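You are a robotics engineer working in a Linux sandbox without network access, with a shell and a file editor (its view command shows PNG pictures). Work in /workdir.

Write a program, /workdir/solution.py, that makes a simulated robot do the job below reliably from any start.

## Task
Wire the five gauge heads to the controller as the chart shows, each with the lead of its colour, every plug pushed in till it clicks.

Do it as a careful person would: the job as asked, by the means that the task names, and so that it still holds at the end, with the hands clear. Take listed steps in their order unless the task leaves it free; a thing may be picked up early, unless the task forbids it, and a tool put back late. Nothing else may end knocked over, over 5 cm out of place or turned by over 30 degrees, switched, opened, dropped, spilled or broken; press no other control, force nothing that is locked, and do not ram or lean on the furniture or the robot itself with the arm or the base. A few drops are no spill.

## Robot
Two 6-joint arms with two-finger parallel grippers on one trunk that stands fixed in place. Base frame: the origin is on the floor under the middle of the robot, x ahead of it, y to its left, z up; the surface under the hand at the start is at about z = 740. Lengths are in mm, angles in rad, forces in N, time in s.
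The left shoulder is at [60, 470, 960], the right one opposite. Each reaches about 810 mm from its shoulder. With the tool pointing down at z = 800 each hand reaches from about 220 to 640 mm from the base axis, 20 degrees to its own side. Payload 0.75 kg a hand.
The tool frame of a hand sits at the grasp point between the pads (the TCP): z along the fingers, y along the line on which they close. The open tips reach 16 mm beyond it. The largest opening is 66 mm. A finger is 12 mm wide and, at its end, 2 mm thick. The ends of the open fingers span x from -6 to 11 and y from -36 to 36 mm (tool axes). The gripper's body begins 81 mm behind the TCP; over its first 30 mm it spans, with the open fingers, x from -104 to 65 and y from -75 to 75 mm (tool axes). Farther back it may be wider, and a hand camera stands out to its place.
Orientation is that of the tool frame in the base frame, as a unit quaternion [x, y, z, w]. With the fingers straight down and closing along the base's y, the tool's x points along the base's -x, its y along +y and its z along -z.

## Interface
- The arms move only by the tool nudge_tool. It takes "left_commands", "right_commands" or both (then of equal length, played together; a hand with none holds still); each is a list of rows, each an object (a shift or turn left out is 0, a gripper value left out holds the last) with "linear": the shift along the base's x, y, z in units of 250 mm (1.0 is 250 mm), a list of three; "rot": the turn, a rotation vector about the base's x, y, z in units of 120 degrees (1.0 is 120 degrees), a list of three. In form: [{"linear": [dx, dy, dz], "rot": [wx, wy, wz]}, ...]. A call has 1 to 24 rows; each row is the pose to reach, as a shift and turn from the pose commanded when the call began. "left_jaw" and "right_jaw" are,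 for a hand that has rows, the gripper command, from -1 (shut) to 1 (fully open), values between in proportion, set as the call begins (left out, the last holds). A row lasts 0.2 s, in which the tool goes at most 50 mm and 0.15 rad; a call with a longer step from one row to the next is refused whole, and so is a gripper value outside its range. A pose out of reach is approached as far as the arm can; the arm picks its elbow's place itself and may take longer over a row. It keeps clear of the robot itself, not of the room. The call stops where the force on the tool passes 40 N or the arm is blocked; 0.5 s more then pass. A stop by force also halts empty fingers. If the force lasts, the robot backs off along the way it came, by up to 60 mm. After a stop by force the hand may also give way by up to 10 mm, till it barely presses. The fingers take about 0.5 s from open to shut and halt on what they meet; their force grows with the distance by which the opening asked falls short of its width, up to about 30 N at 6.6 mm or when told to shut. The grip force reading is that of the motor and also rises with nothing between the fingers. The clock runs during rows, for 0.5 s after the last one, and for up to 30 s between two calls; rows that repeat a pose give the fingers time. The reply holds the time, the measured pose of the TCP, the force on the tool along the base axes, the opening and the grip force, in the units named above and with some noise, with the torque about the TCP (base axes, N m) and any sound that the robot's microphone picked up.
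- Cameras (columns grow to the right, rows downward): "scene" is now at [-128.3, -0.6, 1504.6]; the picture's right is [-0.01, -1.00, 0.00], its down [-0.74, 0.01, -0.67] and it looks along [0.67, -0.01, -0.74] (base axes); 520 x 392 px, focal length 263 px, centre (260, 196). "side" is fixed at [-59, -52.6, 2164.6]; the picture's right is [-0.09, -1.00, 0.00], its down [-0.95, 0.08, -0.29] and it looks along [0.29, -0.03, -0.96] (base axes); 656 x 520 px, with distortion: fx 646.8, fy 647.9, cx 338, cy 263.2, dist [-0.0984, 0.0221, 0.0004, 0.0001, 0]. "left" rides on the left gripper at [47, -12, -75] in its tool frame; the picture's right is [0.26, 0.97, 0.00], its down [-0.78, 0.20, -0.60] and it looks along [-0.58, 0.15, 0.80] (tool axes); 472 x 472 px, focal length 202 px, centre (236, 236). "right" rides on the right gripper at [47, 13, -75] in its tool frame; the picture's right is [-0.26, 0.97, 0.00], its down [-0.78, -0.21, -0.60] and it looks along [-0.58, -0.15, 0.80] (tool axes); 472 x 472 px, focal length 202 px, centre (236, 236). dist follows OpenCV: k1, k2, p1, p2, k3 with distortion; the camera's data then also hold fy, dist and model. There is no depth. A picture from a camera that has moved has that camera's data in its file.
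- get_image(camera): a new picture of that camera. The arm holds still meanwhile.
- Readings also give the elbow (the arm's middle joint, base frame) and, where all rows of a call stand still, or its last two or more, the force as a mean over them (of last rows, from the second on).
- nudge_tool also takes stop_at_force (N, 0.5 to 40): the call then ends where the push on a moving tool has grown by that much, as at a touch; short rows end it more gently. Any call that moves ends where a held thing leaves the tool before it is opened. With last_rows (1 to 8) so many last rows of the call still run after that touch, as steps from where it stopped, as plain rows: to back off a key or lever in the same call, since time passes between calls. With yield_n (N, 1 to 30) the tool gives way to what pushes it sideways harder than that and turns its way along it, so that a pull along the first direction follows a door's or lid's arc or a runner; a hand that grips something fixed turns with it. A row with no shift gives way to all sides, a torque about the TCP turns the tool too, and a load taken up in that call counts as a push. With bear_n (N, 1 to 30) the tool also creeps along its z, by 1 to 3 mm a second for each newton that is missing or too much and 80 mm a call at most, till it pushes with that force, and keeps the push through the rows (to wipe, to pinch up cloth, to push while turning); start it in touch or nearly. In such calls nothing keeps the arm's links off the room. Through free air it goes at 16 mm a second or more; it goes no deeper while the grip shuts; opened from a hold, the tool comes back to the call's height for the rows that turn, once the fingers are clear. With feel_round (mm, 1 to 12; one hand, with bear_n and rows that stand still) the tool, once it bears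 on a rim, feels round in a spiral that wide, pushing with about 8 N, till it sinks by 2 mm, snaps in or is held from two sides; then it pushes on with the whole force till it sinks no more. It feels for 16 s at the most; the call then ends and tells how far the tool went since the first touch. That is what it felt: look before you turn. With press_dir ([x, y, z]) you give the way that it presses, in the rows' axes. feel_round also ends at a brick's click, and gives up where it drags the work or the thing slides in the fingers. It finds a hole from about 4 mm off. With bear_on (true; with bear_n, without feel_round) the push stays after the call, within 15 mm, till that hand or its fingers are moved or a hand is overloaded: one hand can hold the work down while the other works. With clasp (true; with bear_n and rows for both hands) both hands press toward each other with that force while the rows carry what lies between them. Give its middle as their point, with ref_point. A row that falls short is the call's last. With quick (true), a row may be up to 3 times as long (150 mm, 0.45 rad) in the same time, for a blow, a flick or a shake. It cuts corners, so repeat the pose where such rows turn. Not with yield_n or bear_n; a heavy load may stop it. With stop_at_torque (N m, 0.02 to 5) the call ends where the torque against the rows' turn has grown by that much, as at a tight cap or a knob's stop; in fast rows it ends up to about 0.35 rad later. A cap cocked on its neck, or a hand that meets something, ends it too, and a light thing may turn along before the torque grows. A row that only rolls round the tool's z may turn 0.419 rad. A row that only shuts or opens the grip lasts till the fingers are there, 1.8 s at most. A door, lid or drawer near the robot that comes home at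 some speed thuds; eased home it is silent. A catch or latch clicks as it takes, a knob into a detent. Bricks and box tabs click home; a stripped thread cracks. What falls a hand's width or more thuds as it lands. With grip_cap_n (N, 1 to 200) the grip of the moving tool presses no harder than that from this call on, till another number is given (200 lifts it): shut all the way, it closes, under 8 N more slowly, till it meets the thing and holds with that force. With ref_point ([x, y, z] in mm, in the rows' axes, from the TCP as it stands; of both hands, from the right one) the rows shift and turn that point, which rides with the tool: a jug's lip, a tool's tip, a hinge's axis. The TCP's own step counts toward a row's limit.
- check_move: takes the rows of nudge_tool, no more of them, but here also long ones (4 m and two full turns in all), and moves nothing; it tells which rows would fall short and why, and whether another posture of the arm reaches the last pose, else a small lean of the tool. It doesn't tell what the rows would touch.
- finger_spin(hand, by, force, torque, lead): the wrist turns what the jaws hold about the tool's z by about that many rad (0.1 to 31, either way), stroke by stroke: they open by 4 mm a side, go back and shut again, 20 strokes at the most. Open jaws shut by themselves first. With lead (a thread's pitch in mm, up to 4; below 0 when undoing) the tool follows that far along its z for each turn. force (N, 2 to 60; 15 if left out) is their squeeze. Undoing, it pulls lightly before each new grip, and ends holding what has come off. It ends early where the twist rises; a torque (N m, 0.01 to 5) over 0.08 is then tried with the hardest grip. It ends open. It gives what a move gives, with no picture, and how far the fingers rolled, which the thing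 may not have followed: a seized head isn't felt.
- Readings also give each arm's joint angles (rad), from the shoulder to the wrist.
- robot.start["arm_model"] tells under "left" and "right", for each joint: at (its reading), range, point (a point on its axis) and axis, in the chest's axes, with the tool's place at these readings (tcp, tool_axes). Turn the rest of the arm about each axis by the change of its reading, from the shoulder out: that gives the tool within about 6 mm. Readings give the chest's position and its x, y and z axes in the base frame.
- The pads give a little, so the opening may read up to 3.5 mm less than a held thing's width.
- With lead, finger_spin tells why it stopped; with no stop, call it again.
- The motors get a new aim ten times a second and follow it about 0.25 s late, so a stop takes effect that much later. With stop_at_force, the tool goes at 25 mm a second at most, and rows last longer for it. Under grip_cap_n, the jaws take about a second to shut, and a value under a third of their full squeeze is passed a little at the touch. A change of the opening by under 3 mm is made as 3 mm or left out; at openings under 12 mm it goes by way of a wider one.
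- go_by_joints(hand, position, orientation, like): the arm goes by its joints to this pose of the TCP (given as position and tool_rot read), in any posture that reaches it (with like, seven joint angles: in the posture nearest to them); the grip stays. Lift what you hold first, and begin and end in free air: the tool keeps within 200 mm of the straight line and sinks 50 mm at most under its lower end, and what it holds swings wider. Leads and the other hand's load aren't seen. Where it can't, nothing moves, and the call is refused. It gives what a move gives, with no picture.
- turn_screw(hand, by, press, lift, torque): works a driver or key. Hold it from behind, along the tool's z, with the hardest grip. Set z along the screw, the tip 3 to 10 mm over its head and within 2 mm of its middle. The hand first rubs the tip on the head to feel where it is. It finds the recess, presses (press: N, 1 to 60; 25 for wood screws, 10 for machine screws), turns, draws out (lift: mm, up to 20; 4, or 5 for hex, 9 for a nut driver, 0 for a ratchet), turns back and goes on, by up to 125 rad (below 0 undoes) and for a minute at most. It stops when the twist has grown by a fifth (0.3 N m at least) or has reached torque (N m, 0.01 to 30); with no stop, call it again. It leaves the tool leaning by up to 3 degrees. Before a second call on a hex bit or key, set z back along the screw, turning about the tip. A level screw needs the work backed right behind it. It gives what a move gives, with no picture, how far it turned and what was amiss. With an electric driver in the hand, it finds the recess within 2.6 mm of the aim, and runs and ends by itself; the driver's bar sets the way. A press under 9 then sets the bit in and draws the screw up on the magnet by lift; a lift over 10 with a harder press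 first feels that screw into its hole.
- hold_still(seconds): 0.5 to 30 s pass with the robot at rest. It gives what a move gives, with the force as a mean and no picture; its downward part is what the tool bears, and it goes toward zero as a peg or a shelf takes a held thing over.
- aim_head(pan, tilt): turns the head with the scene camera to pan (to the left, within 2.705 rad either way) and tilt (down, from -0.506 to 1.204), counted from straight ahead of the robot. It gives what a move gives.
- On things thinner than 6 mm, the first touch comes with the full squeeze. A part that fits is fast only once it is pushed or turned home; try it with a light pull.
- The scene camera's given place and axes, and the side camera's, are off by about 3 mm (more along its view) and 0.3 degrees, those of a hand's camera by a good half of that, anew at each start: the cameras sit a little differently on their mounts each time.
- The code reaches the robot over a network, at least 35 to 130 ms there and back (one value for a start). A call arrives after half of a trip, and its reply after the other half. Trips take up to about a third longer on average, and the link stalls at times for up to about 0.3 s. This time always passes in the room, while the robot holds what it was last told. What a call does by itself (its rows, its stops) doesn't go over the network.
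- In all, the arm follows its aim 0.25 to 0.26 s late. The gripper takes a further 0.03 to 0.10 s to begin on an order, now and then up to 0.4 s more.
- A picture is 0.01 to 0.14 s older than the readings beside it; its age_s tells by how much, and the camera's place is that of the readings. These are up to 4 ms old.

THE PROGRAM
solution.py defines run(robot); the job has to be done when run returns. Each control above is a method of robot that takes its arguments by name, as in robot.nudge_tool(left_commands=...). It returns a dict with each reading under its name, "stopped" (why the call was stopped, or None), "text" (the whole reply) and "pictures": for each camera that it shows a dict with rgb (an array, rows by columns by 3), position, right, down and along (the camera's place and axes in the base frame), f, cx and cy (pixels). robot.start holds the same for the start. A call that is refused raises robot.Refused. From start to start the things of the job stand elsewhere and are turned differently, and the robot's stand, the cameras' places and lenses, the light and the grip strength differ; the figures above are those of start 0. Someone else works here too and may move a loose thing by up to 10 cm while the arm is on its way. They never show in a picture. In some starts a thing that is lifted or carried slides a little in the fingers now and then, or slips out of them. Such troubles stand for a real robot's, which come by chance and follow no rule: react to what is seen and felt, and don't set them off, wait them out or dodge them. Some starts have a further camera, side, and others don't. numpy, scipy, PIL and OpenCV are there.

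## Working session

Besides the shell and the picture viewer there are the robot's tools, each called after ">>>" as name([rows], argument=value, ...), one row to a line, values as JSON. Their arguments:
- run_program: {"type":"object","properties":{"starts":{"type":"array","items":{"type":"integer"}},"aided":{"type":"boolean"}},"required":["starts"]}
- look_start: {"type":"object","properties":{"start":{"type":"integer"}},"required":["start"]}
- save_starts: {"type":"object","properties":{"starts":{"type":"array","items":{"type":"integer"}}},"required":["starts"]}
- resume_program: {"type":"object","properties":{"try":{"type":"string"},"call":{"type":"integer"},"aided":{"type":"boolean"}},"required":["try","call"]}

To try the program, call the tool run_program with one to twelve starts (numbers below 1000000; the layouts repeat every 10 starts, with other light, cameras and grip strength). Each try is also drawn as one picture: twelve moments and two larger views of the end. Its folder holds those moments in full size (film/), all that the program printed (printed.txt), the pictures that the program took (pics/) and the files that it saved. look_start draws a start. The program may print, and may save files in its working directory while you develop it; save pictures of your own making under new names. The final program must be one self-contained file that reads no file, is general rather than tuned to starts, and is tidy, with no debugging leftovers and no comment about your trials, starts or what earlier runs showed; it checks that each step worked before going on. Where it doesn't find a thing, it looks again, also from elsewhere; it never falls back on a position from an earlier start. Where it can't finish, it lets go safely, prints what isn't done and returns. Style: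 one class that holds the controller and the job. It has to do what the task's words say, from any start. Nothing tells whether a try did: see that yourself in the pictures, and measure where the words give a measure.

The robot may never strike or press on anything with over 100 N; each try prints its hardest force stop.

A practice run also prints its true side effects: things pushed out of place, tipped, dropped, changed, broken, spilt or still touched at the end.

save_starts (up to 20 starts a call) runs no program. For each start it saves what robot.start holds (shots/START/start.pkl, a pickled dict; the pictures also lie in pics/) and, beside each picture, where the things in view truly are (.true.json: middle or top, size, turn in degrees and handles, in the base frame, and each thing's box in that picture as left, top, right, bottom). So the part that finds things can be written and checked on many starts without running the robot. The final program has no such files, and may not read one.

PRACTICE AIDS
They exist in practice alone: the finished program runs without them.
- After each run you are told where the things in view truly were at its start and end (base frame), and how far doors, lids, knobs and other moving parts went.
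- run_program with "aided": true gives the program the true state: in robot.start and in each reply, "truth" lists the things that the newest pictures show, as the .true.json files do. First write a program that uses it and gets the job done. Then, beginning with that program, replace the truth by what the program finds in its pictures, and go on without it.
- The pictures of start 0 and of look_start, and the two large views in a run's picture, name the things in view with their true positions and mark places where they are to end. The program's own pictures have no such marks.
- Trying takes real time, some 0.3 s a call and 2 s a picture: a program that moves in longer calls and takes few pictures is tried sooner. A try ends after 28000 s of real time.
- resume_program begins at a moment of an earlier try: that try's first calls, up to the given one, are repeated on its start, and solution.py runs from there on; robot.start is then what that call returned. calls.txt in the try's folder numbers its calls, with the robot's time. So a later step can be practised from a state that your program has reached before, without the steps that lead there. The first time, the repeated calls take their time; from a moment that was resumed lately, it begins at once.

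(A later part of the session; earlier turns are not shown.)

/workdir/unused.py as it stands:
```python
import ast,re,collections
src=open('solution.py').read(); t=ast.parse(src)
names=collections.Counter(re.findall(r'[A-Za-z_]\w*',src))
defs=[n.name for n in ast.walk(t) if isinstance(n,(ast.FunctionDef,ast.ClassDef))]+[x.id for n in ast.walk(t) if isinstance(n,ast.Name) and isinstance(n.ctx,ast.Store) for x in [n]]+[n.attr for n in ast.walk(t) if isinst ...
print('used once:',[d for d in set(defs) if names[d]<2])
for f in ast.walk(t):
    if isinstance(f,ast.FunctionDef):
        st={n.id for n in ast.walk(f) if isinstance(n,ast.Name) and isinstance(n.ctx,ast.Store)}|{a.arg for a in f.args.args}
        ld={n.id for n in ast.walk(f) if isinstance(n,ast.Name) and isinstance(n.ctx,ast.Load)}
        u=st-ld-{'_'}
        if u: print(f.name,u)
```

View /workdir/tmp/a.png

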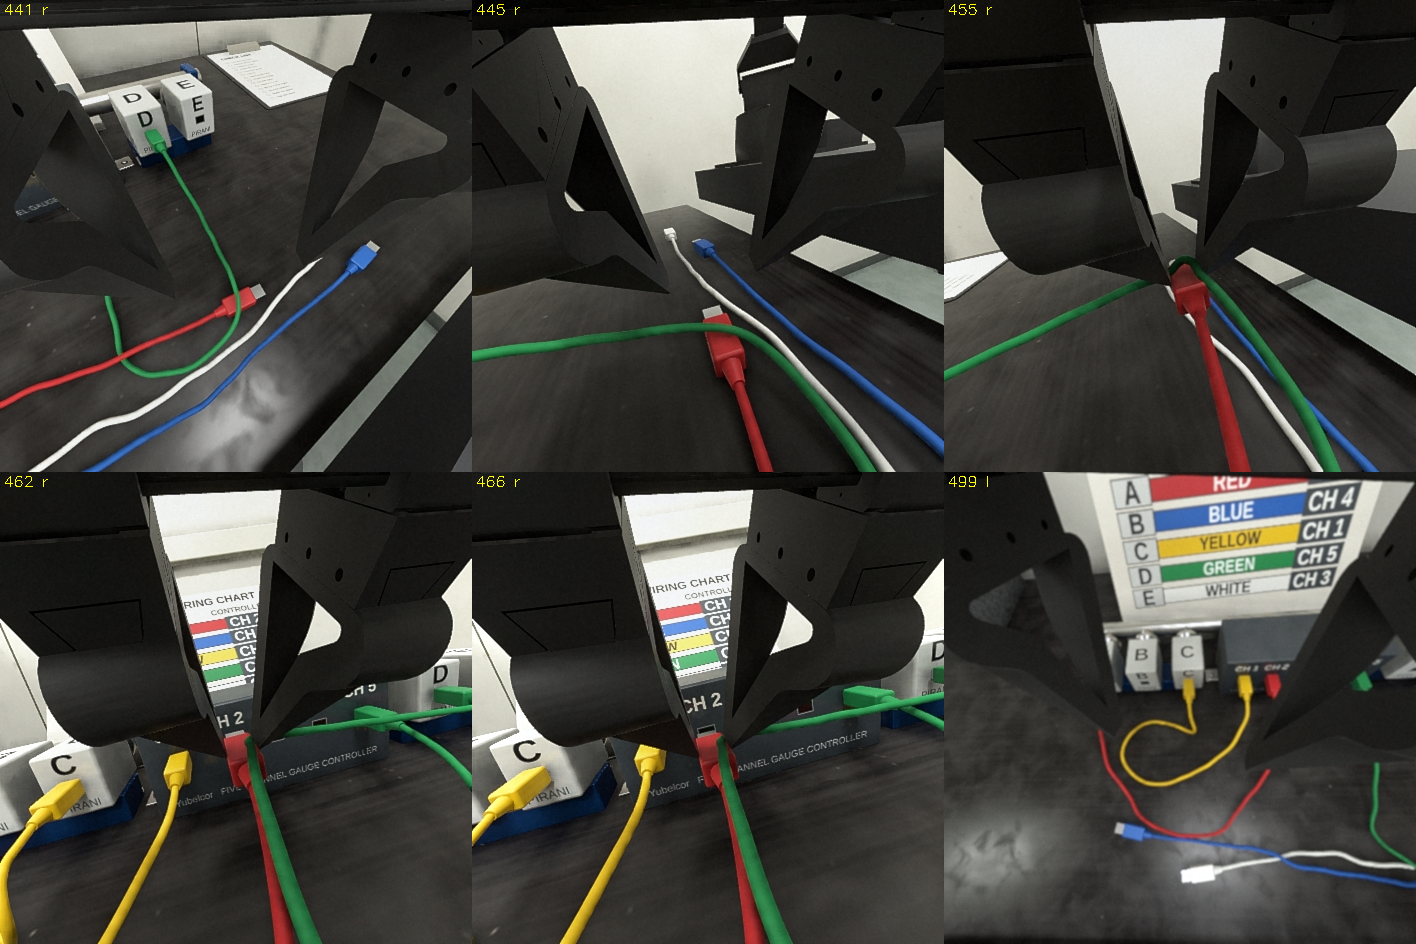

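```bash
cd /workdir && ls && cat build.py && wc -l src/* && diff -r src tmp/src_037 && echo same
```

```text
atlas.py
ba.py
ba2.py
ba3.py
build.py
cl.py
core.py
dev.py
dviews.py
e1.py
e10.py
e11.py
e12.py
e13.py
e14.py
e2.py
e3.py
e4.py
e5.py
e6.py
e7.py
e8.py
e9.py
ecommon.py
ed.py
front.py
geo.py
ink.png
kin.py
last.py
lib.py
lsv.py
mk.sh
pics
plugfit.py
runs
shots
sm.sh
solution.py
src
start0
t1.py
t10.py
t11.py
t12.py
t13.py
t14.py
t15.py
t16.py
t17.py
t18.py
t19.py
t2.py
t20.py
t21.py
t22.py
t23.py
t24.py
t25.py
t26.py
t27.py
t28.py
t29.py
t3.py
t30.py
t31.py
t32.py
t33.py
t34.py
t35.py
t36.py
t37.py
t38.py
t39.py
t4.py
t40.py
t41.py
t42.py
t43.py
t44.py
t45.py
t46.py
t47.py
t48.py
t49.py
t5.py
t50.py
t51.py
t52.py
t53.py
t54.py
t55.py
t6.py
t7.py
t8.py
t9.py
tmp
tools.py
unused.py
viewrun.py
vw.py
import sys,glob,base64,cv2,textwrap
ink=cv2.imread('ink.png',0); b=base64.b64encode(cv2.imencode('.png',(ink>0).astype('uint8')*255,[cv2.IMWRITE_PNG_BILEVEL,1,cv2.IMWRITE_PNG_COMPRESSION,9])[1]).decode()
txt=''.join(open(f).read() for f in sorted(glob.glob('src/*.py')))
txt=txt.replace('@INK@','(\n'+'\n'.join("    '"+l+"'" for l in textwrap.wrap(b,108))+')')
open('core.py','w').write(txt)
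extra=''.join('\n\n'+open(f).read() for f in sys.argv[1:])
open('solution.py','w').write(txt+extra)
  170 src/00_head.py
  213 src/10_arm.py
  327 src/20_see.py
   69 src/22_chart.py
  213 src/25_table.py
  258 src/30_plan.py
  469 src/40_job.py
 1719 total
same
```

```bash
cd /workdir && cat src/40_job.py
```

```text
    # ---------------------------------------------------------------- the moves

    def lookout(self, hand, place):
        x, y, z, yaw, tilt = place
        return tool_frame([x, SIDE[hand] * y, z], SIDE[hand] * yaw, tilt)

    def rise(self, hand, height=845):
        """Bring a hand slowly up to about a height, drawing it in if it can't go straight up."""
        for inward in (0, 0, 25, 60):
            tool = self.tool(hand)
            outward = self.wrist_offset(hand, tool)[:2]
            step = [*-inward * outward / np.linalg.norm(outward), height - tool[2, 3]]
            if step[2] < 30 or self.go(hand, moved(tool, step), pace=25):
                break

    def withdraw(self, hand):
        """Take an open hand up so high that a lead which hangs round a finger slides off."""
        self.rise(hand, 935)
        self.rise(hand)

    def travel(self, hand, pose, opening=None, pace=40., alone=True):
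        """Swing a hand to a raised pose, over whatever stands between, with the other hand out of its way."""
        other = HANDS[1 - HANDS.index(hand)]
        if alone and SIDE[other] * self.tool(other)[1, 3] < 385:
            self.park(other)
        arm, joints = self.arms[hand], self.posture(hand, pose, 0.1)
        if joints is None:
            return False
        ends = (self.tool(hand), pose)
        room = min(18, *(self.clearance(end, arm.width) for end in ends)) - 3
        floor = min(840, *(end[2, 3] for end in ends)) - 8
        for hop in (0, 25, 50, 90):
            if all(self.clearance(between, arm.width) >= room and between[2, 3] >= floor
                   for between in self.swing(hand, arm.joints, joints, hop, 20, self.true_forward)):
                break
        return self.drive(hand, joints, opening, pace, hop=hop)

    def park(self, hand):
        self.rise(hand)
        return any(self.travel(hand, self.lookout(hand, LOOKOUTS[0]), 66, alone=False) for _ in range(2))

    def holds_body(self, hand):
        """Whether the fingers are shut on a plug's body, one way or another."""
        return 11.5 < self.arms[hand].width < 18.5

    def holds_on_edge(self, hand):
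        """Whether the fingers are shut across the thin side of a plug's body."""
        return 11.5 < self.arms[hand].width < 13.9

    @staticmethod
    def held_high(held):
        """Whether the fingertips hold only the upper part of a plug, so that it tips when it is pushed."""
        return apply(inverse(held), [0, 0, FINGER[0][0]])[2] > 3

    def fit_held(self, view, colour, held):
        """Where the plug sits in the hand, by that hand's picture if it shows there."""
        free = 1 - cv2.dilate(view.fingers[-SIDE[view.camera]], np.ones((5, 5)))
        shade, expected = self.shade(view.rgb, colour), view.tool @ held
        merit, best = 0.45, expected
        for along, pitch in ((0, 0), (-5, 0), (5, 0), (0, 12), (0, -12), (-10, 0), (10, 0), (-15, 0)):
            fit = self.fit_plug(view, shade, expected, [8, 1.5, 4, .04, .15, .03], free,
                                expected @ frame([along, 0, 0], turn('y', pitch)))
            if fit is not None and fit.quality + 0.15 * fit.nose > merit:
                merit, best = fit.quality + 0.15 * fit.nose, fit.pose
            if merit > 0.95:
                break
        return inverse(view.tool) @ best

    def note_tether(self, view, plug, held):
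        """If another lead runs through the fingers over the held plug, note the sockets that it is plugged into."""
        top = project(view, apply(view.tool @ held, grid(np.arange(-14, 13), np.arange(-6, 7), [BODY[2]])))[None]
        weights = sample(view.free, top) + 1e-6
        shares = {colour: np.average(sample(self.likeness(view.rgb, colour), top), weights=weights)
                  for colour in COLOURS}
        if shares.pop(plug.colour) < 0.8 and len(self.laid[plug.colour]) < 4:
            ends = self.ends_of(max(shares, key=shares.get))
            if ends and self.way_round(ends, plug.pose) < SPAN:
                plug.tether = ends
                self.laid[plug.colour].append(plug.pose)

    @staticmethod
    def above(plug, grasp, up):
        return plug.pose @ moved(grasp.pose, up * grasp.away)

    def approach(self, plug, grasp):
        """Bring a hand over a plug or its lead and look closely; tell whether that is there."""
        hand, high = grasp.hand, self.above(plug, grasp, 90)
        if not self.travel(hand, high, 44):
            return False
        if not grasp.on_body:
            sides = [moved(high, aside * high[:3, 1] + [0, 0, 15]) for aside in (30, -30)]
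            views = [self.look(hand) for side in sides if self.go(hand, side, pace=25)]
            return (bool(views) and self.centre_on_lead(views, plug, grasp)
                    and self.go(hand, self.above(plug, grasp, 50), pace=25))
        return self.go(hand, self.above(plug, grasp, 42), pace=25) and (
            self.examine(self.look(hand), plug)
            or self.go(hand, high, pace=25) and self.examine(self.look(hand), plug, range(0, 61, 12), 0.7))

    def lies_otherwise(self, plug, expected, grasp):
        """Whether a close look has shown a plug so unlike what was expected that its grasp must be chosen anew."""
        change = gap(expected.pose, plug.pose)
        return abs(change[5]) > 0.6 or not expected.examined and (
            change[2] > 8 or abs(plug.roll - expected.roll) > 14 or abs(plug.pitch) > 8
            or self.grasp_room(plug.pose, grasp) < 3)

    def pick(self, plug, grasp):
        """Take a plug off the table. Gives its pose in the tool's frame, or None with the hand empty."""
        hand, arm = grasp.hand, self.arms[grasp.hand]

        def holding():
            return self.holds_body(hand) if grasp.on_body else EMPTY < arm.width < 11.5

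        if (self.grasp_room(plug.pose, grasp) > 2.5
                and self.go(hand, self.above(plug, grasp, 17), grasp.opening, 12, within=2.5)
                and self.go(hand, self.above(plug, grasp, 0), pace=6, within=1.2)):
            held = inverse(self.tool(hand)) @ plug.pose
            held[1, 3] = 0
            self.grip(hand, 0)
            if holding():
                if self.go(hand, self.above(plug, grasp, 80), pace=20) and holding():
                    if not grasp.on_body:
                        return grasp.held
                    # The pads turn the body square to them.
                    held[:3, :3] = grasp.held[:3, :3] @ turn('y', plug.pitch)
                    if not self.holds_on_edge(hand):
                        view = self.look(hand)
                        held = self.fit_held(view, plug.colour, held)
                        self.note_tether(view, plug, held)
                    return held
                self.go(hand, self.above(plug, grasp, 3), pace=20)
            self.grip(hand, grasp.opening)
        self.go(hand, self.above(plug, grasp, 90), pace=25)
        return None

    def set_down(self, hand, pose, drop=0):
        """Bring a hand to this pose, or as near the table as it can come, or drop mm higher; tell whether it came."""
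        pose = moved(pose, [0, 0, drop + max(1, TABLE + 2.5 - self.hand_points(pose, 28)[:, 2].min())])
        if not (self.travel(hand, moved(pose, [0, 0, 65]), pace=25)
                and self.go(hand, moved(pose, [0, 0, 12]), pace=20)):
            return False
        self.go(hand, pose, pace=6, within=2)
        return True

    def lay_down(self, plug, grasp, held):
        """Put the held plug on the table, at the best place or else about where it lay, and let go.

        One that is held on edge is rolled over far enough to fall flat, back the way it came if the arm can.
        """
        hand = grasp.hand
        self.rise(hand)
        way = np.copysign(1, plug.roll - grasp.lean)
        rolls = way * np.array([55, -55, 45, -45]) if self.holds_on_edge(hand) else ()
        for roll in (*rolls, 0):
            rolled = held @ frame(rotation=turn('x', roll))
            place = self.choose_place(plug, grasp, self.arms[hand].joints, rolled)[1]
            if place is not None and self.set_down(hand, place @ inverse(rolled), 10 if roll else 0):
                break
        else:
            x, y = plug.pose[:2, 3]
            place = lying(np.clip(x, LEDGE[0] + 85, self.rig[0, 3] - 95), y, heading(plug.pose))
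            if self.clearance(place @ inverse(held), 30) < 3 or not self.set_down(hand, place @ inverse(held)):
                self.set_down(hand, self.above(plug, grasp, 0))
        self.grip(hand, 30)
        self.laid[plug.colour].append(place)
        plug.pose = place

    # -------------------------------------------------------------- the sockets

    def tip_error(self, hand, held, socket):
        """Where the plug's nose is, in the socket's frame."""
        return apply(inverse(socket) @ self.tool(hand) @ held, [TIP, 0, 0])

    def joints_at(self, hand, held, socket, depth, offset=(0, 0)):
        """The readings at which the held plug's nose is so deep in a socket, and so far off its axis."""
        pose = socket @ frame([depth - TIP, *offset]) @ inverse(held)
        return self.solve_joints(hand, pose, self.arms[hand].joints, self.true_forward)[0]

    def run_in(self, hand, held, socket, offset):
        """Lead the nose steadily up to a socket, every joint on one side of its friction. Gives their lag, or None."""
        arm = self.arms[hand]
        way = (self.joints_at(hand, held, socket, 0) > self.joints_at(hand, held, socket, -20)).astype(int)
        if not self.drive(hand, self.joints_at(hand, held, socket, -21, offset), pace=4):
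            return None
        lag = np.where((arm.way > 0) == way, arm.aim - arm.joints, arm.lag[way, np.arange(6)])
        for depth in (-17, -13.5, -10.5, -8, -6, -4.8, -4, -3.4):
            if not self.aim_at(hand, self.joints_at(hand, held, socket, depth, offset) + lag):
                return None
            lag += 0.65 * (arm.aim - arm.joints - lag)
            if depth > -7 and np.abs(self.tip_error(hand, held, socket)[1:] - offset).max() < 0.6:
                break
        return lag

    def press(self, hand, held, socket, offset, lag, limit=45):
        """Push the plug in with a force that grows as long as it is plainly entering; tell whether it clicked."""
        # A force along the socket's axis bends each joint by its share; commanding that keeps the hand on line.
        tool, rates, _ = self.true_forward(hand, self.arms[hand].joints)
        lever = apply(tool @ held, [TIP, 0, 0]) - tool[:3, 3]
        bend = (rates[:3].T + np.cross(rates[3:].T, lever)) @ socket[:3, 0] / STIFFNESS
        clicks, force, growth, depth = self.clicks, 0, 5, self.tip_error(hand, held, socket)[0]
        for step in range(30):
            clicked = self.clicks > clicks
            ahead = min(depth, 9.5) + (4 if depth < -3 else 2.5)
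            target = self.joints_at(hand, held, socket, ahead, offset * (depth < 1))
            unstopped = self.aim_at(hand, target + lag + (0.6 if clicked else 1) * force * bend)
            before, depth = depth, self.tip_error(hand, held, socket)[0]
            if clicked or not self.holds_body(hand) or not unstopped and (growth > 12 or depth < 3.5):
                break
            if not unstopped:
                force, growth = 10, growth + 5
            elif depth - before < 0.8 and step:
                force += growth
            if self.clicks == clicks and force > (10 if depth < 0.5 else 20 if depth < 3.5 else limit):
                break
        self.recover(hand)
        return self.clicks > clicks

    def leave_socket(self, hand):
        self.grip(hand, 27)
        self.go(hand, moved(self.tool(hand), [-14, 0, 42]), pace=12)

    def insert(self, hand, colour, held, name):
        """Take the held plug into a socket. Gives how it is held now, or None once it has left the hand."""
        socket = self.socket(name)

        def before(depth, up):
            return socket @ frame([depth - TIP, 0, up]) @ inverse(held)

        if not self.travel(hand, before(-55, 30), pace=25):
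            return held
        for offset in np.array(OFFSETS):
            for depth, up in ((-38, 24), (-31, 4)):
                if not (self.go(hand, before(depth, up), pace=12, within=3) and self.holds_body(hand)):
                    return held
                view = self.look(hand)
                rig = self.sight_rig(view)
                if rig is not None or up > 10:
                    socket = self.socket(name, rig)
                held = self.fit_held(view, colour, held)
                if not self.can_insert(hand, held, name):
                    return held
            lag = self.run_in(hand, held, socket, offset)
            if lag is not None and self.press(hand, held, socket, offset, lag):
                self.seated[name] = colour
                self.home.add(name)
            elif self.holds_body(hand):
                back = -(self.tip_error(hand, held, socket)[0] + 22) * socket[:3, 0]
                self.go(hand, moved(self.tool(hand), back), pace=5)
                if self.tip_error(hand, held, socket)[0] < -4:
                    if self.held_high(held):
                        break
                    continue
            self.leave_socket(hand)
            return None
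        return held

    def align(self, view, name):
        """Shift a picture so that the lettering over a socket lies where it should."""
        pose = inverse(self.rig) @ view.pose
        shifts = [pixel - project(view, point, pose) for point, pixel, _ in zip(*self.front_points(view, pose, 3))
                  if abs(point[1] - SOCKETS[name]) < 50 and point[2] > 0]
        if shifts:
            view.centre = view.centre + np.median(shifts, 0)

    def inspect(self, colour, name):
        """How far the plug of this colour stands out of a socket, seen from above, or None if there is none in it."""
        hand = self.socket_hand(name)
        seat = self.socket(name) @ frame([-BODY[0], 0, 0])
        for aside, back in ((12, -25), (35, -35), (-15, -15)):
            self.rise(hand)
            over = tool_frame(seat[:3, 3] + [back, SIDE[hand] * aside, 75], -15 * SIDE[hand], 12)
            if not self.travel(hand, over, 66):
                continue
            view = self.look(hand)
            self.align(view, name)
            like, fits = self.likeness(view.rgb, colour), []
            for out in (0, 5, 10):
                start = seat @ frame([-out, 0, 0])
                fit = self.fit_plug(view, like, start, [5, 1, .25, .02, .02, .04], view.free, reaches=(4, 3, 2))
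                rear = project(view, apply(start, grid([-12, -18, -24], [-2, 0, 2], [2])))
                if fit is not None and sample(like, rear[None]).mean() > 0.5:
                    fits.append(fit)
            fit = max(fits, key=lambda fit: fit.quality, default=None)
            if fits and fit.quality > 0.4:
                return -apply(inverse(self.socket(name)) @ fit.pose, [BODY[0], 0, 0])[0]
        return None

    def press_again(self, name, out):
        """Take hold of a plug that stands out of its socket and push it on; tell whether it clicked."""
        hand, socket, clicked = self.socket_hand(name), self.socket(name), False
        plug = socket @ frame([-BODY[0] - out, 0, 0])
        pose = plug @ self.grasp_of(self.best_tilt(name), along=1).pose
        if self.travel(hand, moved(pose, [-14, 0, 42]), 27) and self.go(hand, pose, pace=8, within=1):
            held = inverse(self.tool(hand)) @ plug
            self.grip(hand, 0)
            if self.holds_body(hand):
                lag = self.arms[hand].aim - self.arms[hand].joints
                clicked = self.press(hand, held, socket, np.zeros(2), lag, 25 if name in self.home else 45)
        self.leave_socket(hand)
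        return clicked

    def check_socket(self, colour, name):
        """Look whether a socket has its plug, push that on unless it has clicked and sits flush, and note how it is."""
        self.seated.pop(name, None)
        for presses in range(3):
            out = self.inspect(colour, name)
            if out is None or out > PLAY:
                self.home.discard(name)
            elif presses and out < FLUSH:
                self.home.add(name)
            if out is None or out < FLUSH and name in self.home or presses == 2:
                break
            if self.press_again(name, out):
                self.home.add(name)
        if out is not None:
            self.seated[name] = colour

    # ------------------------------------------------------------------ the job

    def learn_rig(self):
        """Find the rig with the head's camera, then learn both arms' errors from close pictures of it."""
        for hand in HANDS:
            self.recover(hand)
            self.go(hand, tool_frame([330, 430 * SIDE[hand], 950], 0, 10))
        for pan, tilt in ((0, .84), (.2, .7), (-.2, .7), (0, 1)):
            self.call('aim_head', pan=pan, tilt=tilt)
            scene = self.look('scene')
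            found = self.find_rig(scene)
            if found is not None and self.learn_arms(found):
                return scene
        return None

    def learn_arms(self, place):
        """Sight the rig from several sides with each hand; tell whether both have seen it well enough."""
        self.sightings, self.errors = [], np.zeros(len(self.errors))
        self.errors[:4] = self.errors_prior[:4] = *place[:2], TABLE + SOCKET_HEIGHT, place[2]
        self.calibrate()
        for hand in HANDS:
            far = SIDE[hand] * (self.rig[1, 3] + 20) + 220
            places = [(-110, far / 2 + 15, 880, 0, 20), (-90, far, 860, 0, 22), (-60, far - 40, 830, -30, 35),
                      (-60, 60, 830, 30, 35), (-50, 20, 825, 0, 40), (-80, max(far - 80, 90), 850, 60, 15)]
            for x, y, z, yaw, tilt in places:
                pose = self.lookout(hand, (self.rig[0, 3] + x, y, z, yaw, tilt))
                if (self.sightings or z > 840) and self.travel(hand, pose):
                    self.sight_rig(self.look(hand))
            self.park(hand)
        return all(sum(seen.hand == hand and seen.misfit < 6 for seen in self.sightings) > 2 for hand in HANDS)

    def wire(self, colour, lay_out=False):
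        """Plug both ends of a lead in, as far as that can be done now; or only lay it out ready for that."""
        self.missed = []
        for _ in range(4 if lay_out else 14):
            empty = [name for name in self.chart[colour] if name not in self.seated]
            step = self.next_step(colour, empty) if empty else None
            if step is None or lay_out and step[1].direct:
                return
            plug, grasp = step
            expected = SimpleNamespace(**vars(plug))
            there = self.approach(plug, grasp)
            if not there:
                self.missed.append(expected)
            elif grasp.on_body and self.lies_otherwise(plug, expected, grasp):
                self.go(grasp.hand, self.above(expected, grasp, 90), pace=25)
                continue
            held = self.pick(plug, grasp) if there else None
            if held is None:
                self.failed[colour].append(grasp.kind)
                self.withdraw(grasp.hand)
            else:
                self.deliver(plug, grasp, held)
            self.outdate()

    def deliver(self, plug, grasp, held):
        """Put the held plug into its socket, or else lay it where it can be taken better."""
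        hand, arm, origin = grasp.hand, self.arms[grasp.hand], self.above(plug, grasp, 90)
        if ((grasp.direct or plug.mate is None) and 14 < arm.width < 16 and self.can_insert(hand, held, plug.socket)
                and self.within_tether(plug, self.socket(plug.socket))):
            held = self.insert(hand, plug.colour, held, plug.socket)
        elif grasp.direct and not plug.tether:
            self.failed[plug.colour].append(grasp.kind)
        if held is not None and arm.width > EMPTY:
            self.lay_down(plug, grasp, held)
        if plug.tether:
            # The caught lead slackens as the hand goes back the way it came.
            self.rise(hand)
            self.travel(hand, origin, 44, pace=15)
        self.withdraw(hand)
        if held is None:
            self.forget([plug])
            self.failed[plug.colour].clear()
            self.laid[plug.colour].clear()
            if plug.socket not in self.seated:
                self.check_socket(plug.colour, plug.socket)
        if plug.mate is not None and held is None:
            plug.mate.pose = trailed(plug.mate.pose, self.socket(plug.socket), SPAN)
        elif plug.mate is not None:
            plug.mate.pose = trailed(plug.mate.pose, plug.pose, LENGTH)

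    def urgency(self, colour):
        """How near the rig a lead has a loose plug, which the loops of wired leads would cover."""
        return max((plug.pose[0, 3] - max(0, abs(plug.pose[1, 3] - self.rig[1, 3] - 35) - 310) for plug in self.loose
                    if plug.colour == colour and plug.score > SURE), default=0)

    def precedence(self, colour):
        """A lead waits for those that it would trap and that would not trap it; else the most urgent goes first."""
        waits = any(self.traps(colour, other) and not self.traps(other, colour) for other in COLOURS)
        return not waits, self.urgency(colour)

    def wire_all(self):
        """Lay the leads out and wire them, then check every socket and make good what is amiss."""
        for hand in HANDS:
            for place in LOOKOUTS[1:] + LOOKOUTS[:1]:
                self.look_over(hand, place)
        for colour in sorted(COLOURS, key=self.urgency):
            self.wire(colour, lay_out=True)
        colours = {name: colour for colour, names in self.chart.items() for name in names}
        for _ in range(3):
            waiting = list(COLOURS)
            while waiting:
                colour = max(waiting, key=self.precedence)
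                waiting.remove(colour)
                self.wire(colour)
            for name in sorted(SOCKETS, key=SOCKETS.get):
                self.check_socket(colours[name], name)
            if len(self.home) == len(SOCKETS):
                break
            self.outdate()

    def let_go(self, hand):
        """Set down whatever a hand still holds, and take the hand clear."""
        if self.arms[hand].width < 18.5:
            tool = self.tool(hand)
            low = moved(tool, [0, 0, TABLE + 4 - self.hand_points(tool, 28)[:, 2].min()])
            if self.clearance(low, 28) > 20:
                self.go(hand, low, pace=15)
            self.grip(hand, 28)
            self.withdraw(hand)
        self.park(hand)

    def get_ready(self):
        """Find the rig and read the chart; tell whether both worked."""
        scene = self.learn_rig()
        if scene is None:
            print('The gauge heads and their controller were not found.')
            return False
        place = self.find_chart(scene)
        self.chart = self.read_chart(self.rig[:2, 3] + [220, 0] if place is None else place)
        if self.chart is None:
            print('The chart could not be read.')
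        return self.chart is not None

    def run(self):
        """Do the job, taking it up again after a fault, and say how it stands."""
        for _ in range(3):
            try:
                if self.chart or self.get_ready():
                    self.wire_all()
                    break
            except Exception as error:
                print(f'The work was interrupted: {error!r}')
            finally:
                for hand in HANDS if self.rig is not None else ():
                    self.let_go(hand)
        missing = [name for name in SOCKETS if name not in self.home]
        print(f'Not done: no plug is home in {", ".join(missing)}.' if missing else 'All ten plugs are home.')


def run(robot):
    Wiring(robot).run()
```

```bash
cd /workdir && python build.py && wc -l solution.py && awk 'length>120' solution.py | wc -l && python unused.py; grep -nE "truth|open\(|imwrite|imread|pickle|print\(|np\.save|np\.load|^class |^def |^import|^from" solution.py; cp solution.py tmp/solution_038.py; python -c "import solution"
```

```text
1760 solution.py
0
used once: ['__init__']
swing {'self'}
lookout {'self'}
8:import base64
9:from types import SimpleNamespace
11:import cv2
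12:import numpy as np
13:from scipy.ndimage import gaussian_filter1d
14:from scipy.spatial.transform import Rotation
119:def frame(position=(0, 0, 0), rotation=np.eye(3)):
125:def turn(axes, *degrees):
129:def apply(pose, points):
133:def inverse(pose):
137:def moved(pose, step):
144:def gap(start, end):
150:def heading(pose):
154:def distance(pose, other):
159:def bearing(origin, pose):
164:def lying(x, y, yaw):
170:def trailed(plug, end, length):
176:def slack(apart):
181:def grid(*axes):
185:def tool_frame(position, yaw=0., tilt=0., lean=0.):
190:def project(view, points, pose=None):
196:def pixel_rates(view, points, pose, pivot):
204:def sample(image, pixels):
208:def peak(before, at, after):
212:class Wiring:
1735:            print('The gauge heads and their controller were not found.')
1740:            print('The chart could not be read.')
1751:                print(f'The work was interrupted: {error!r}')
1756:        print(f'Not done: no plug is home in {", ".join(missing)}.' if missing else 'All ten plugs are home.')
1759:def run(robot):
```

```bash
cd /workdir && cat src/30_plan.py
```

```text
    # ------------------------------------------------------------- the planning

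    @staticmethod
    def hand_model():
        """Points on the shut hand in the tool's frame, and which way each goes as it opens."""
        rings = np.array(FINGER)
        points = []
        for z in np.r_[16.5, np.arange(10, -76, -6)]:
            x_from, x_to, inner, outer = (np.interp(-z, -rings[:, 0], rings[:, k]) for k in range(1, 5))
            points += [(x, side * y, z, side) for x in (x_from, (x_from + x_to) / 2, x_to) for y in (inner, outer)
                       for side in (1, -1)]
        for low, high in HAND_BOXES:
            box = grid(*[np.linspace(a, b, int((b - a) / 13) + 2) for a, b in zip(low, high)])
            points += [(*p, 0) for p in box[((box == low) | (box == high)).sum(1) > 1]]
        points = np.array(points)
        return points[:, :3], points[:, 3]

    def hand_points(self, pose, opening):
        return apply(pose, self.hull + np.outer(self.hull_side, [0, opening / 2, 0]))

    def obstacles(self, boxes):
        """These boxes together with those of the seated plugs."""
        plugs = [((-42, SOCKETS[name] - 8, -7), (0, SOCKETS[name] + 8, 7)) for name in self.seated]
        return np.array(boxes + plugs, float)

    def clearance(self, pose, opening):
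        """How far the hand is from the rig, the chart, the seated plugs and the robot's own front."""
        points = self.hand_points(pose, opening)
        ledge = np.hypot(*np.maximum(points[:, ::2] - LEDGE, 0).T).min()
        local, boxes = apply(inverse(self.rig), points)[:, None], self.obstacles(RIG_BOXES + [CHART_BOX])
        outside = np.maximum(np.maximum(boxes[:, 0] - local, local - boxes[:, 1]), 0)
        return min(ledge, np.sqrt((outside ** 2).sum(2).min()))

    def wrist_offset(self, hand, pose):
        """Where the wrist is from the shoulder."""
        arm = self.arms[hand]
        return pose[:3, 3] - np.linalg.norm(arm.tool[:3, 3] - arm.points[4]) * pose[:3, 2] - arm.points[1]

    def posture(self, hand, pose, bend=0.2):
        """Joint readings for a true pose, elbow up and wrist bent down by bend at least, or None."""
        arm = self.arms[hand]
        wrist = self.wrist_offset(hand, pose)
        if np.linalg.norm(wrist) > 596:
            return None
        swing = np.arctan2(wrist[1], wrist[0])
        roll = (np.arctan2(-pose[0, 1], pose[1, 1]) - swing + np.pi) % (2 * np.pi) - np.pi
        guess = np.array([swing * np.sign(arm.axes[0, 2]), 0.5, 1.6, 0, 1., roll * np.sign(arm.axes[5, 2])])
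        joints, miss = self.solve_joints(hand, pose, guess, self.true_forward)
        room = np.minimum(joints - arm.limits[:, 0], arm.limits[:, 1] - joints).min()
        return joints if miss < 1 and room > 0.07 and joints[4] > bend and abs(joints[3]) < 2.2 else None

    def spin(self, hand, joints):
        """About how far these joint angles turn the hand round the vertical, in degrees and unwrapped."""
        return np.degrees(joints[[0, 5]] @ np.sign(self.arms[hand].axes[[0, 5], 2]))

    def strain(self, hand, pose):
        """A cost that grows as the arm nears the end of its reach."""
        return max(0, np.linalg.norm(self.wrist_offset(hand, pose)) - 555) / 12

    def socket(self, name, rig=None):
        return (self.rig if rig is None else rig) @ frame([0, SOCKETS[name], 0])

    def socket_hand(self, name):
        return 'left' if self.socket(name)[1, 3] > 0 else 'right'

    def can_insert(self, hand, held, name):
        """Whether this hand, holding a plug so, can take it into this socket."""
        socket = self.socket(name)
        if SIDE[hand] * socket[1, 3] < -12 or not 12 < np.degrees(np.arctan2(held[2, 0], -held[2, 2])) < 50:
            return False
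        seat = socket @ frame([-BODY[0], 0, 0]) @ inverse(held)
        return (abs(held[1, 1]) > 0.99 and self.clearance(seat, 16) > 3.5
                and all(self.posture(hand, moved(seat, [x, 0, z]), 0.3) is not None for x, z in ((0, 0), (-65, 25))))

    def best_tilt(self, name):
        """The tilt of the hand that leaves the arm the most freedom at this socket."""
        aside = abs(self.socket(name)[1, 3])
        return 35 if aside < 190 else 28 if aside < 290 else 21

    def grasp_of(self, tilt, lean=0, along=4, high=0, flip=0, narrow=False, spot=None):
        """A way to take a plug off the table: the tool's pose and its way up, in the plug's level frame.

        The fingers close on its body so far along it, or else on its lead at a spot.
        """
        on_body = spot is None
        spot = frame([along, 0, 0]) if on_body else spot
        pose, away = tool_frame([0, 0, 0], 180 * flip, tilt, lean), turn('ZX', 180 * flip, lean)[:, 2]
        opening = 19 if not on_body else 23 if narrow else 25 if lean else 28
        pose[:3, 3] = -16.5 * pose[:3, 2]
        lowest = self.hand_points(pose, opening)[:, 2].min()
        pose[:3, 3] += away / away[2] * ((1 if not on_body else 1.8 if lean else 2.8) + high - BODY[2] - lowest)
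        return SimpleNamespace(pose=spot @ pose, away=spot[:3, :3] @ away, opening=opening, on_body=on_body, spot=spot,
                               kind=(along, high), tilt=tilt, lean=lean * (1 - 2 * flip), flip=flip)

    def grasp_room(self, plug, grasp):
        return min(self.clearance(plug @ moved(grasp.pose, up * grasp.away), opening)
                   for up, opening in ((0, grasp.opening), (18, grasp.opening), (42, 44), (90, 44)))

    def clear_grasps(self, plug, alongs):
        """The grasps so far along a loose plug that keep the hand clear: cost, whether fit for a socket, and which."""
        others = [colour for colour in COLOURS if colour != plug.colour]
        beside = grid(np.arange(-7, 7, 2), [-15, -12, -9, 9, 12, 15], [0])
        grasps = []
        for along in alongs:
            spot = inverse(plug.pose) @ plug.lead[along] if along in plug.lead else None
            crowding = self.covered(others, plug.pose @ self.grasp_of(0, along=along, spot=spot).spot, beside)
            leans = np.arange(-28, 29, 7) if spot is None else [-7, 0, 7]
            for tilt, lean, flip in grid([35, 28, 21, 10, 0], leans, [0, 1]):
                grasp = self.grasp_of(tilt, lean, along, 0, flip, spot=spot)
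                room = self.grasp_room(plug.pose, grasp)
                skew = abs((grasp.lean - plug.roll + 90) % 180 - 90)
                if grasp.on_body:
                    fit = (0.2 * skew if skew < 25 else 9 if skew > 62 else 16) + 0.2 * abs(along - 4)
                else:
                    fit = 12 + 0.3 * abs(lean) - 0.02 * along
                for high in (0, 3)[:1 + grasp.on_body] if room > 3 else ():
                    cost = (fit + 0.08 * abs(lean) + 0.6 * high + 2 * flip + (25 - 4 * high) * crowding
                            + 0.8 * max(0, 12 - room) + 1.5 * max(0, 6 - room)
                            + 6 * self.failed[plug.colour].count((along, high)))
                    direct = 18 < tilt + plug.pitch < 43 and skew < 25 and abs(along) < 5 and not flip
                    grasps.append((cost, direct, (tilt, lean, along, high, flip, crowding > 0.08 and skew < 15, spot)))
        return grasps

    def choose_grasp(self, plug, grasps, hand, direct):
        """The best of these grasps for a hand: to take the plug directly to its socket, or only to move it."""
        tilt, rate = (self.best_tilt(plug.socket), 0.12) if direct else (10, 0.05)
        ranked = sorted((cost + rate * abs(kind[0] + plug.pitch - tilt), kind) for cost, fit, kind in grasps
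                        if fit or not direct)
        best = None
        for cost, kind in ranked:
            if best is not None and cost >= best.cost:
                break
            grasp = self.grasp_of(*kind)
            cost += self.strain(hand, plug.pose @ grasp.pose)
            if best is not None and cost >= best.cost:
                continue
            held = inverse(self.grasp_of(kind[0], 0, *kind[2:5]).pose)
            low, high = (self.posture(hand, self.above(plug, grasp, up)) for up in (0, 90))
            if low is None or high is None or abs(self.spin(hand, high - low)) > 90:
                continue
            pitched = held @ frame(rotation=turn('y', plug.pitch))
            if not direct or abs(self.spin(hand, high)) < 175 and self.can_insert(hand, pitched, plug.socket):
                best = SimpleNamespace(cost=cost, direct=direct, hand=hand, held=held, joints=high, **vars(grasp))
        return best

    def awkward(self, pose, name):
        """A rough cost of taking a plug that lies so to this socket: its hand's reach, and the room round it."""
        reach = np.linalg.norm(self.wrist_offset(self.socket_hand(name), pose @ self.usual_grasp))
        x, y = pose[:2, 3] - self.rig[:2, 3]
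        by_rig = max(0, x + 85) * (GAUGES['E'] - 70 < y < GAUGES['A'] + 70)
        by_ledge = max(0, LEDGE[0] + 78 - pose[0, 3])
        return min(12, max(0, reach - 540) / 8 + 12 * (reach > 594) + 0.2 * by_rig + 0.15 * by_ledge)

    def sequel(self, name, mate, mate_name):
        """A rough cost of what is left to do with a lead's other plug once one has gone into this socket."""
        socket = self.socket(name)
        return slack(distance(socket, mate)) + self.awkward(trailed(mate, socket, SPAN), mate_name)

    def ends_of(self, colour):
        """The sockets that hold a plug of this lead."""
        return [name for name in self.seated if self.seated[name] == colour]

    def way_round(self, names, pose):
        """The length of lead from the plugs in these sockets to a pose."""
        return sum(distance(self.socket(name) @ frame([-42, 0, 0]), pose) for name in names)

    def within_tether(self, plug, pose):
        """Whether a plug can be taken to a pose without tugging at a lead that is caught in the fingers."""
        return self.way_round(plug.tether, pose) <= max(TAUT, self.way_round(plug.tether, plug.pose))

    def traps(self, colour, other):
        """Whether a lead, once wired, would run over another's loose plug by a socket, or hold it back from its own."""
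        ends = self.chart[colour]
        poses = [plug.pose for plug in self.loose if plug.colour == other and plug.score > SURE]
        offsets = [apply(inverse(self.socket(name)), pose[:3, 3]) for name in ends for pose in poses]
        return (any(x > -150 and abs(y) < 30 for x, y, _ in offsets)
                or any(self.way_round(ends, pose) < SPAN for pose in poses)
                and all(self.way_round(ends, self.socket(name)) > TAUT for name in self.chart[other]))

    def outlook(self, plug, place, anchor):
        """A rough cost of wiring a lead after one of its plugs has been laid at a place; anchor is its seated end."""
        if plug.mate is not None:
            mate, mate_name = trailed(plug.mate.pose, place, LENGTH), plug.mate.socket
            return slack(distance(mate, place) + SPAN - LENGTH) + min(
                self.awkward(place, plug.socket) + self.sequel(plug.socket, mate, mate_name),
                self.awkward(mate, mate_name) + self.sequel(mate_name, place, plug.socket))
        cost = self.awkward(place, plug.socket)
        if anchor is not None:
            # Taken round to the wrong side of its seated end, a lead would be wired with a loop in it.
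            crossed = bearing(anchor, place) * bearing(anchor, self.socket(plug.socket)) < 0
            cost += slack(distance(anchor, place)) + 8 * crossed
        return cost

    def choose_place(self, plug, grasp, joints, held):
        """The cost and pose of the best place for a plug that is held at these joint angles, or (inf, None)."""
        hand = grasp.hand
        anchor = next((self.socket(name) for name in self.ends_of(plug.colour)), None)
        far_end = anchor if plug.mate is None else plug.mate.pose
        others = [other for other in COLOURS if other != plug.colour]
        footprint = grid(np.arange(-25, 30, 6), np.arange(-20, 21, 4), [0])
        taker, now, options = self.socket_hand(plug.socket), heading(plug.pose), []
        aside = np.arange(-ASIDE + max(self.rig[1, 3], 0), ASIDE + min(self.rig[1, 3], 0), 20)
        for x, y in grid(np.arange(260, self.rig[0, 3] - (80 if grasp.on_body else 40), 20), aside):
            outward = now if far_end is None else bearing(far_end, lying(x, y, 0))
            yaws = {np.clip(outward, -90, 90), np.clip(outward, -75, 75), np.clip(now, -90, 90)}
            # A plug that is towed by its lead ends with its nose pointing back the way it came.
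            for yaw in yaws if grasp.on_body else [bearing(lying(x, y, 0), plug.pose)]:
                place = lying(x, y, yaw)
                tool = place @ inverse(held)
                cost = (distance(place, plug.pose) / 250 + abs(yaw - now) / 40 + min(abs(yaw - outward) / 30, 4)
                        + 2 * sum(distance(place, before) < 70 for before in self.laid[plug.colour])
                        + self.strain(hand, tool) + (not grasp.on_body) * distance(tool, plug.pose @ grasp.spot) / 30)
                taut = anchor is not None and distance(anchor, tool) + distance(tool, place) > SPAN - 12
                if cost < 15 and not taut and self.within_tether(plug, place):
                    cost += self.outlook(plug, place, anchor) + 25 * self.covered(others, place, footprint)
                    options.append((cost, place))
        for cost, place in sorted(options, key=lambda option: option[0])[:300]:
            poses = [(hand, place @ inverse(held)), (taker, place @ self.usual_grasp)][:1 + grasp.on_body]
            if all(self.clearance(pose, 30) > 22 for _, pose in poses):
                postures = [self.posture(who, moved(pose, [0, 0, up])) for who, pose in poses for up in (0, 90)]
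                if all(each is not None for each in postures) and abs(self.spin(hand, postures[1] - joints)) < 170:
                    return cost, place
        return np.inf, None

    def cheapest_step(self, options):
        """Of these loose plugs, each with some grasps, the plug and grasp that promise the least trouble, or None."""
        least, best = np.inf, None
        for hand, direct in ((None, True), *((hand, False) for hand in HANDS)):
            for plug, grasps in options:
                grasp = self.choose_grasp(plug, grasps, hand or self.socket_hand(plug.socket), direct)
                moving = 0 if direct else 4 + 2 * len(self.laid[plug.colour])
                cost = np.inf if grasp is None else 0.6 * grasp.cost + moving
                if cost < least and not direct:
                    cost += self.choose_place(plug, grasp, grasp.joints, grasp.held)[0]
                elif cost < least and plug.mate is not None:
                    cost += self.sequel(plug.socket, plug.mate.pose, plug.mate.socket)
                if cost < least:
                    least, best = cost, (plug, grasp)
        return best

    def next_step(self, colour, sockets):
        """Which loose plug of a lead to take next and by what grasp, or None if there is no way on."""
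        plugs = sorted(self.find_plugs(colour, len(sockets)), key=lambda plug: plug.pose[1, 3] + 2 * heading(plug.pose))
        names = sorted(sockets, key=SOCKETS.get)
        if len(plugs) == 1 and heading(plugs[0].pose) > 0:
            names.reverse()
        for plug, mate, name in zip(plugs, plugs[::-1], names):
            plug.socket, plug.mate = name, None if mate is plug else mate
        step = self.cheapest_step([(plug, self.clear_grasps(plug, (4, -3, -9, 10, *plug.lead))) for plug in plugs])
        if step is not None and step[1].on_body:
            return step
        # A plug that can't be taken by its body is towed out by its lead.
        towed = plugs if step is None else step[:1]
        for plug in towed:
            self.look_at_lead(plug)
        options = [(plug, self.clear_grasps(plug, [along])) for plug in towed for along in plug.lead]
        return self.cheapest_step(options) or step
```

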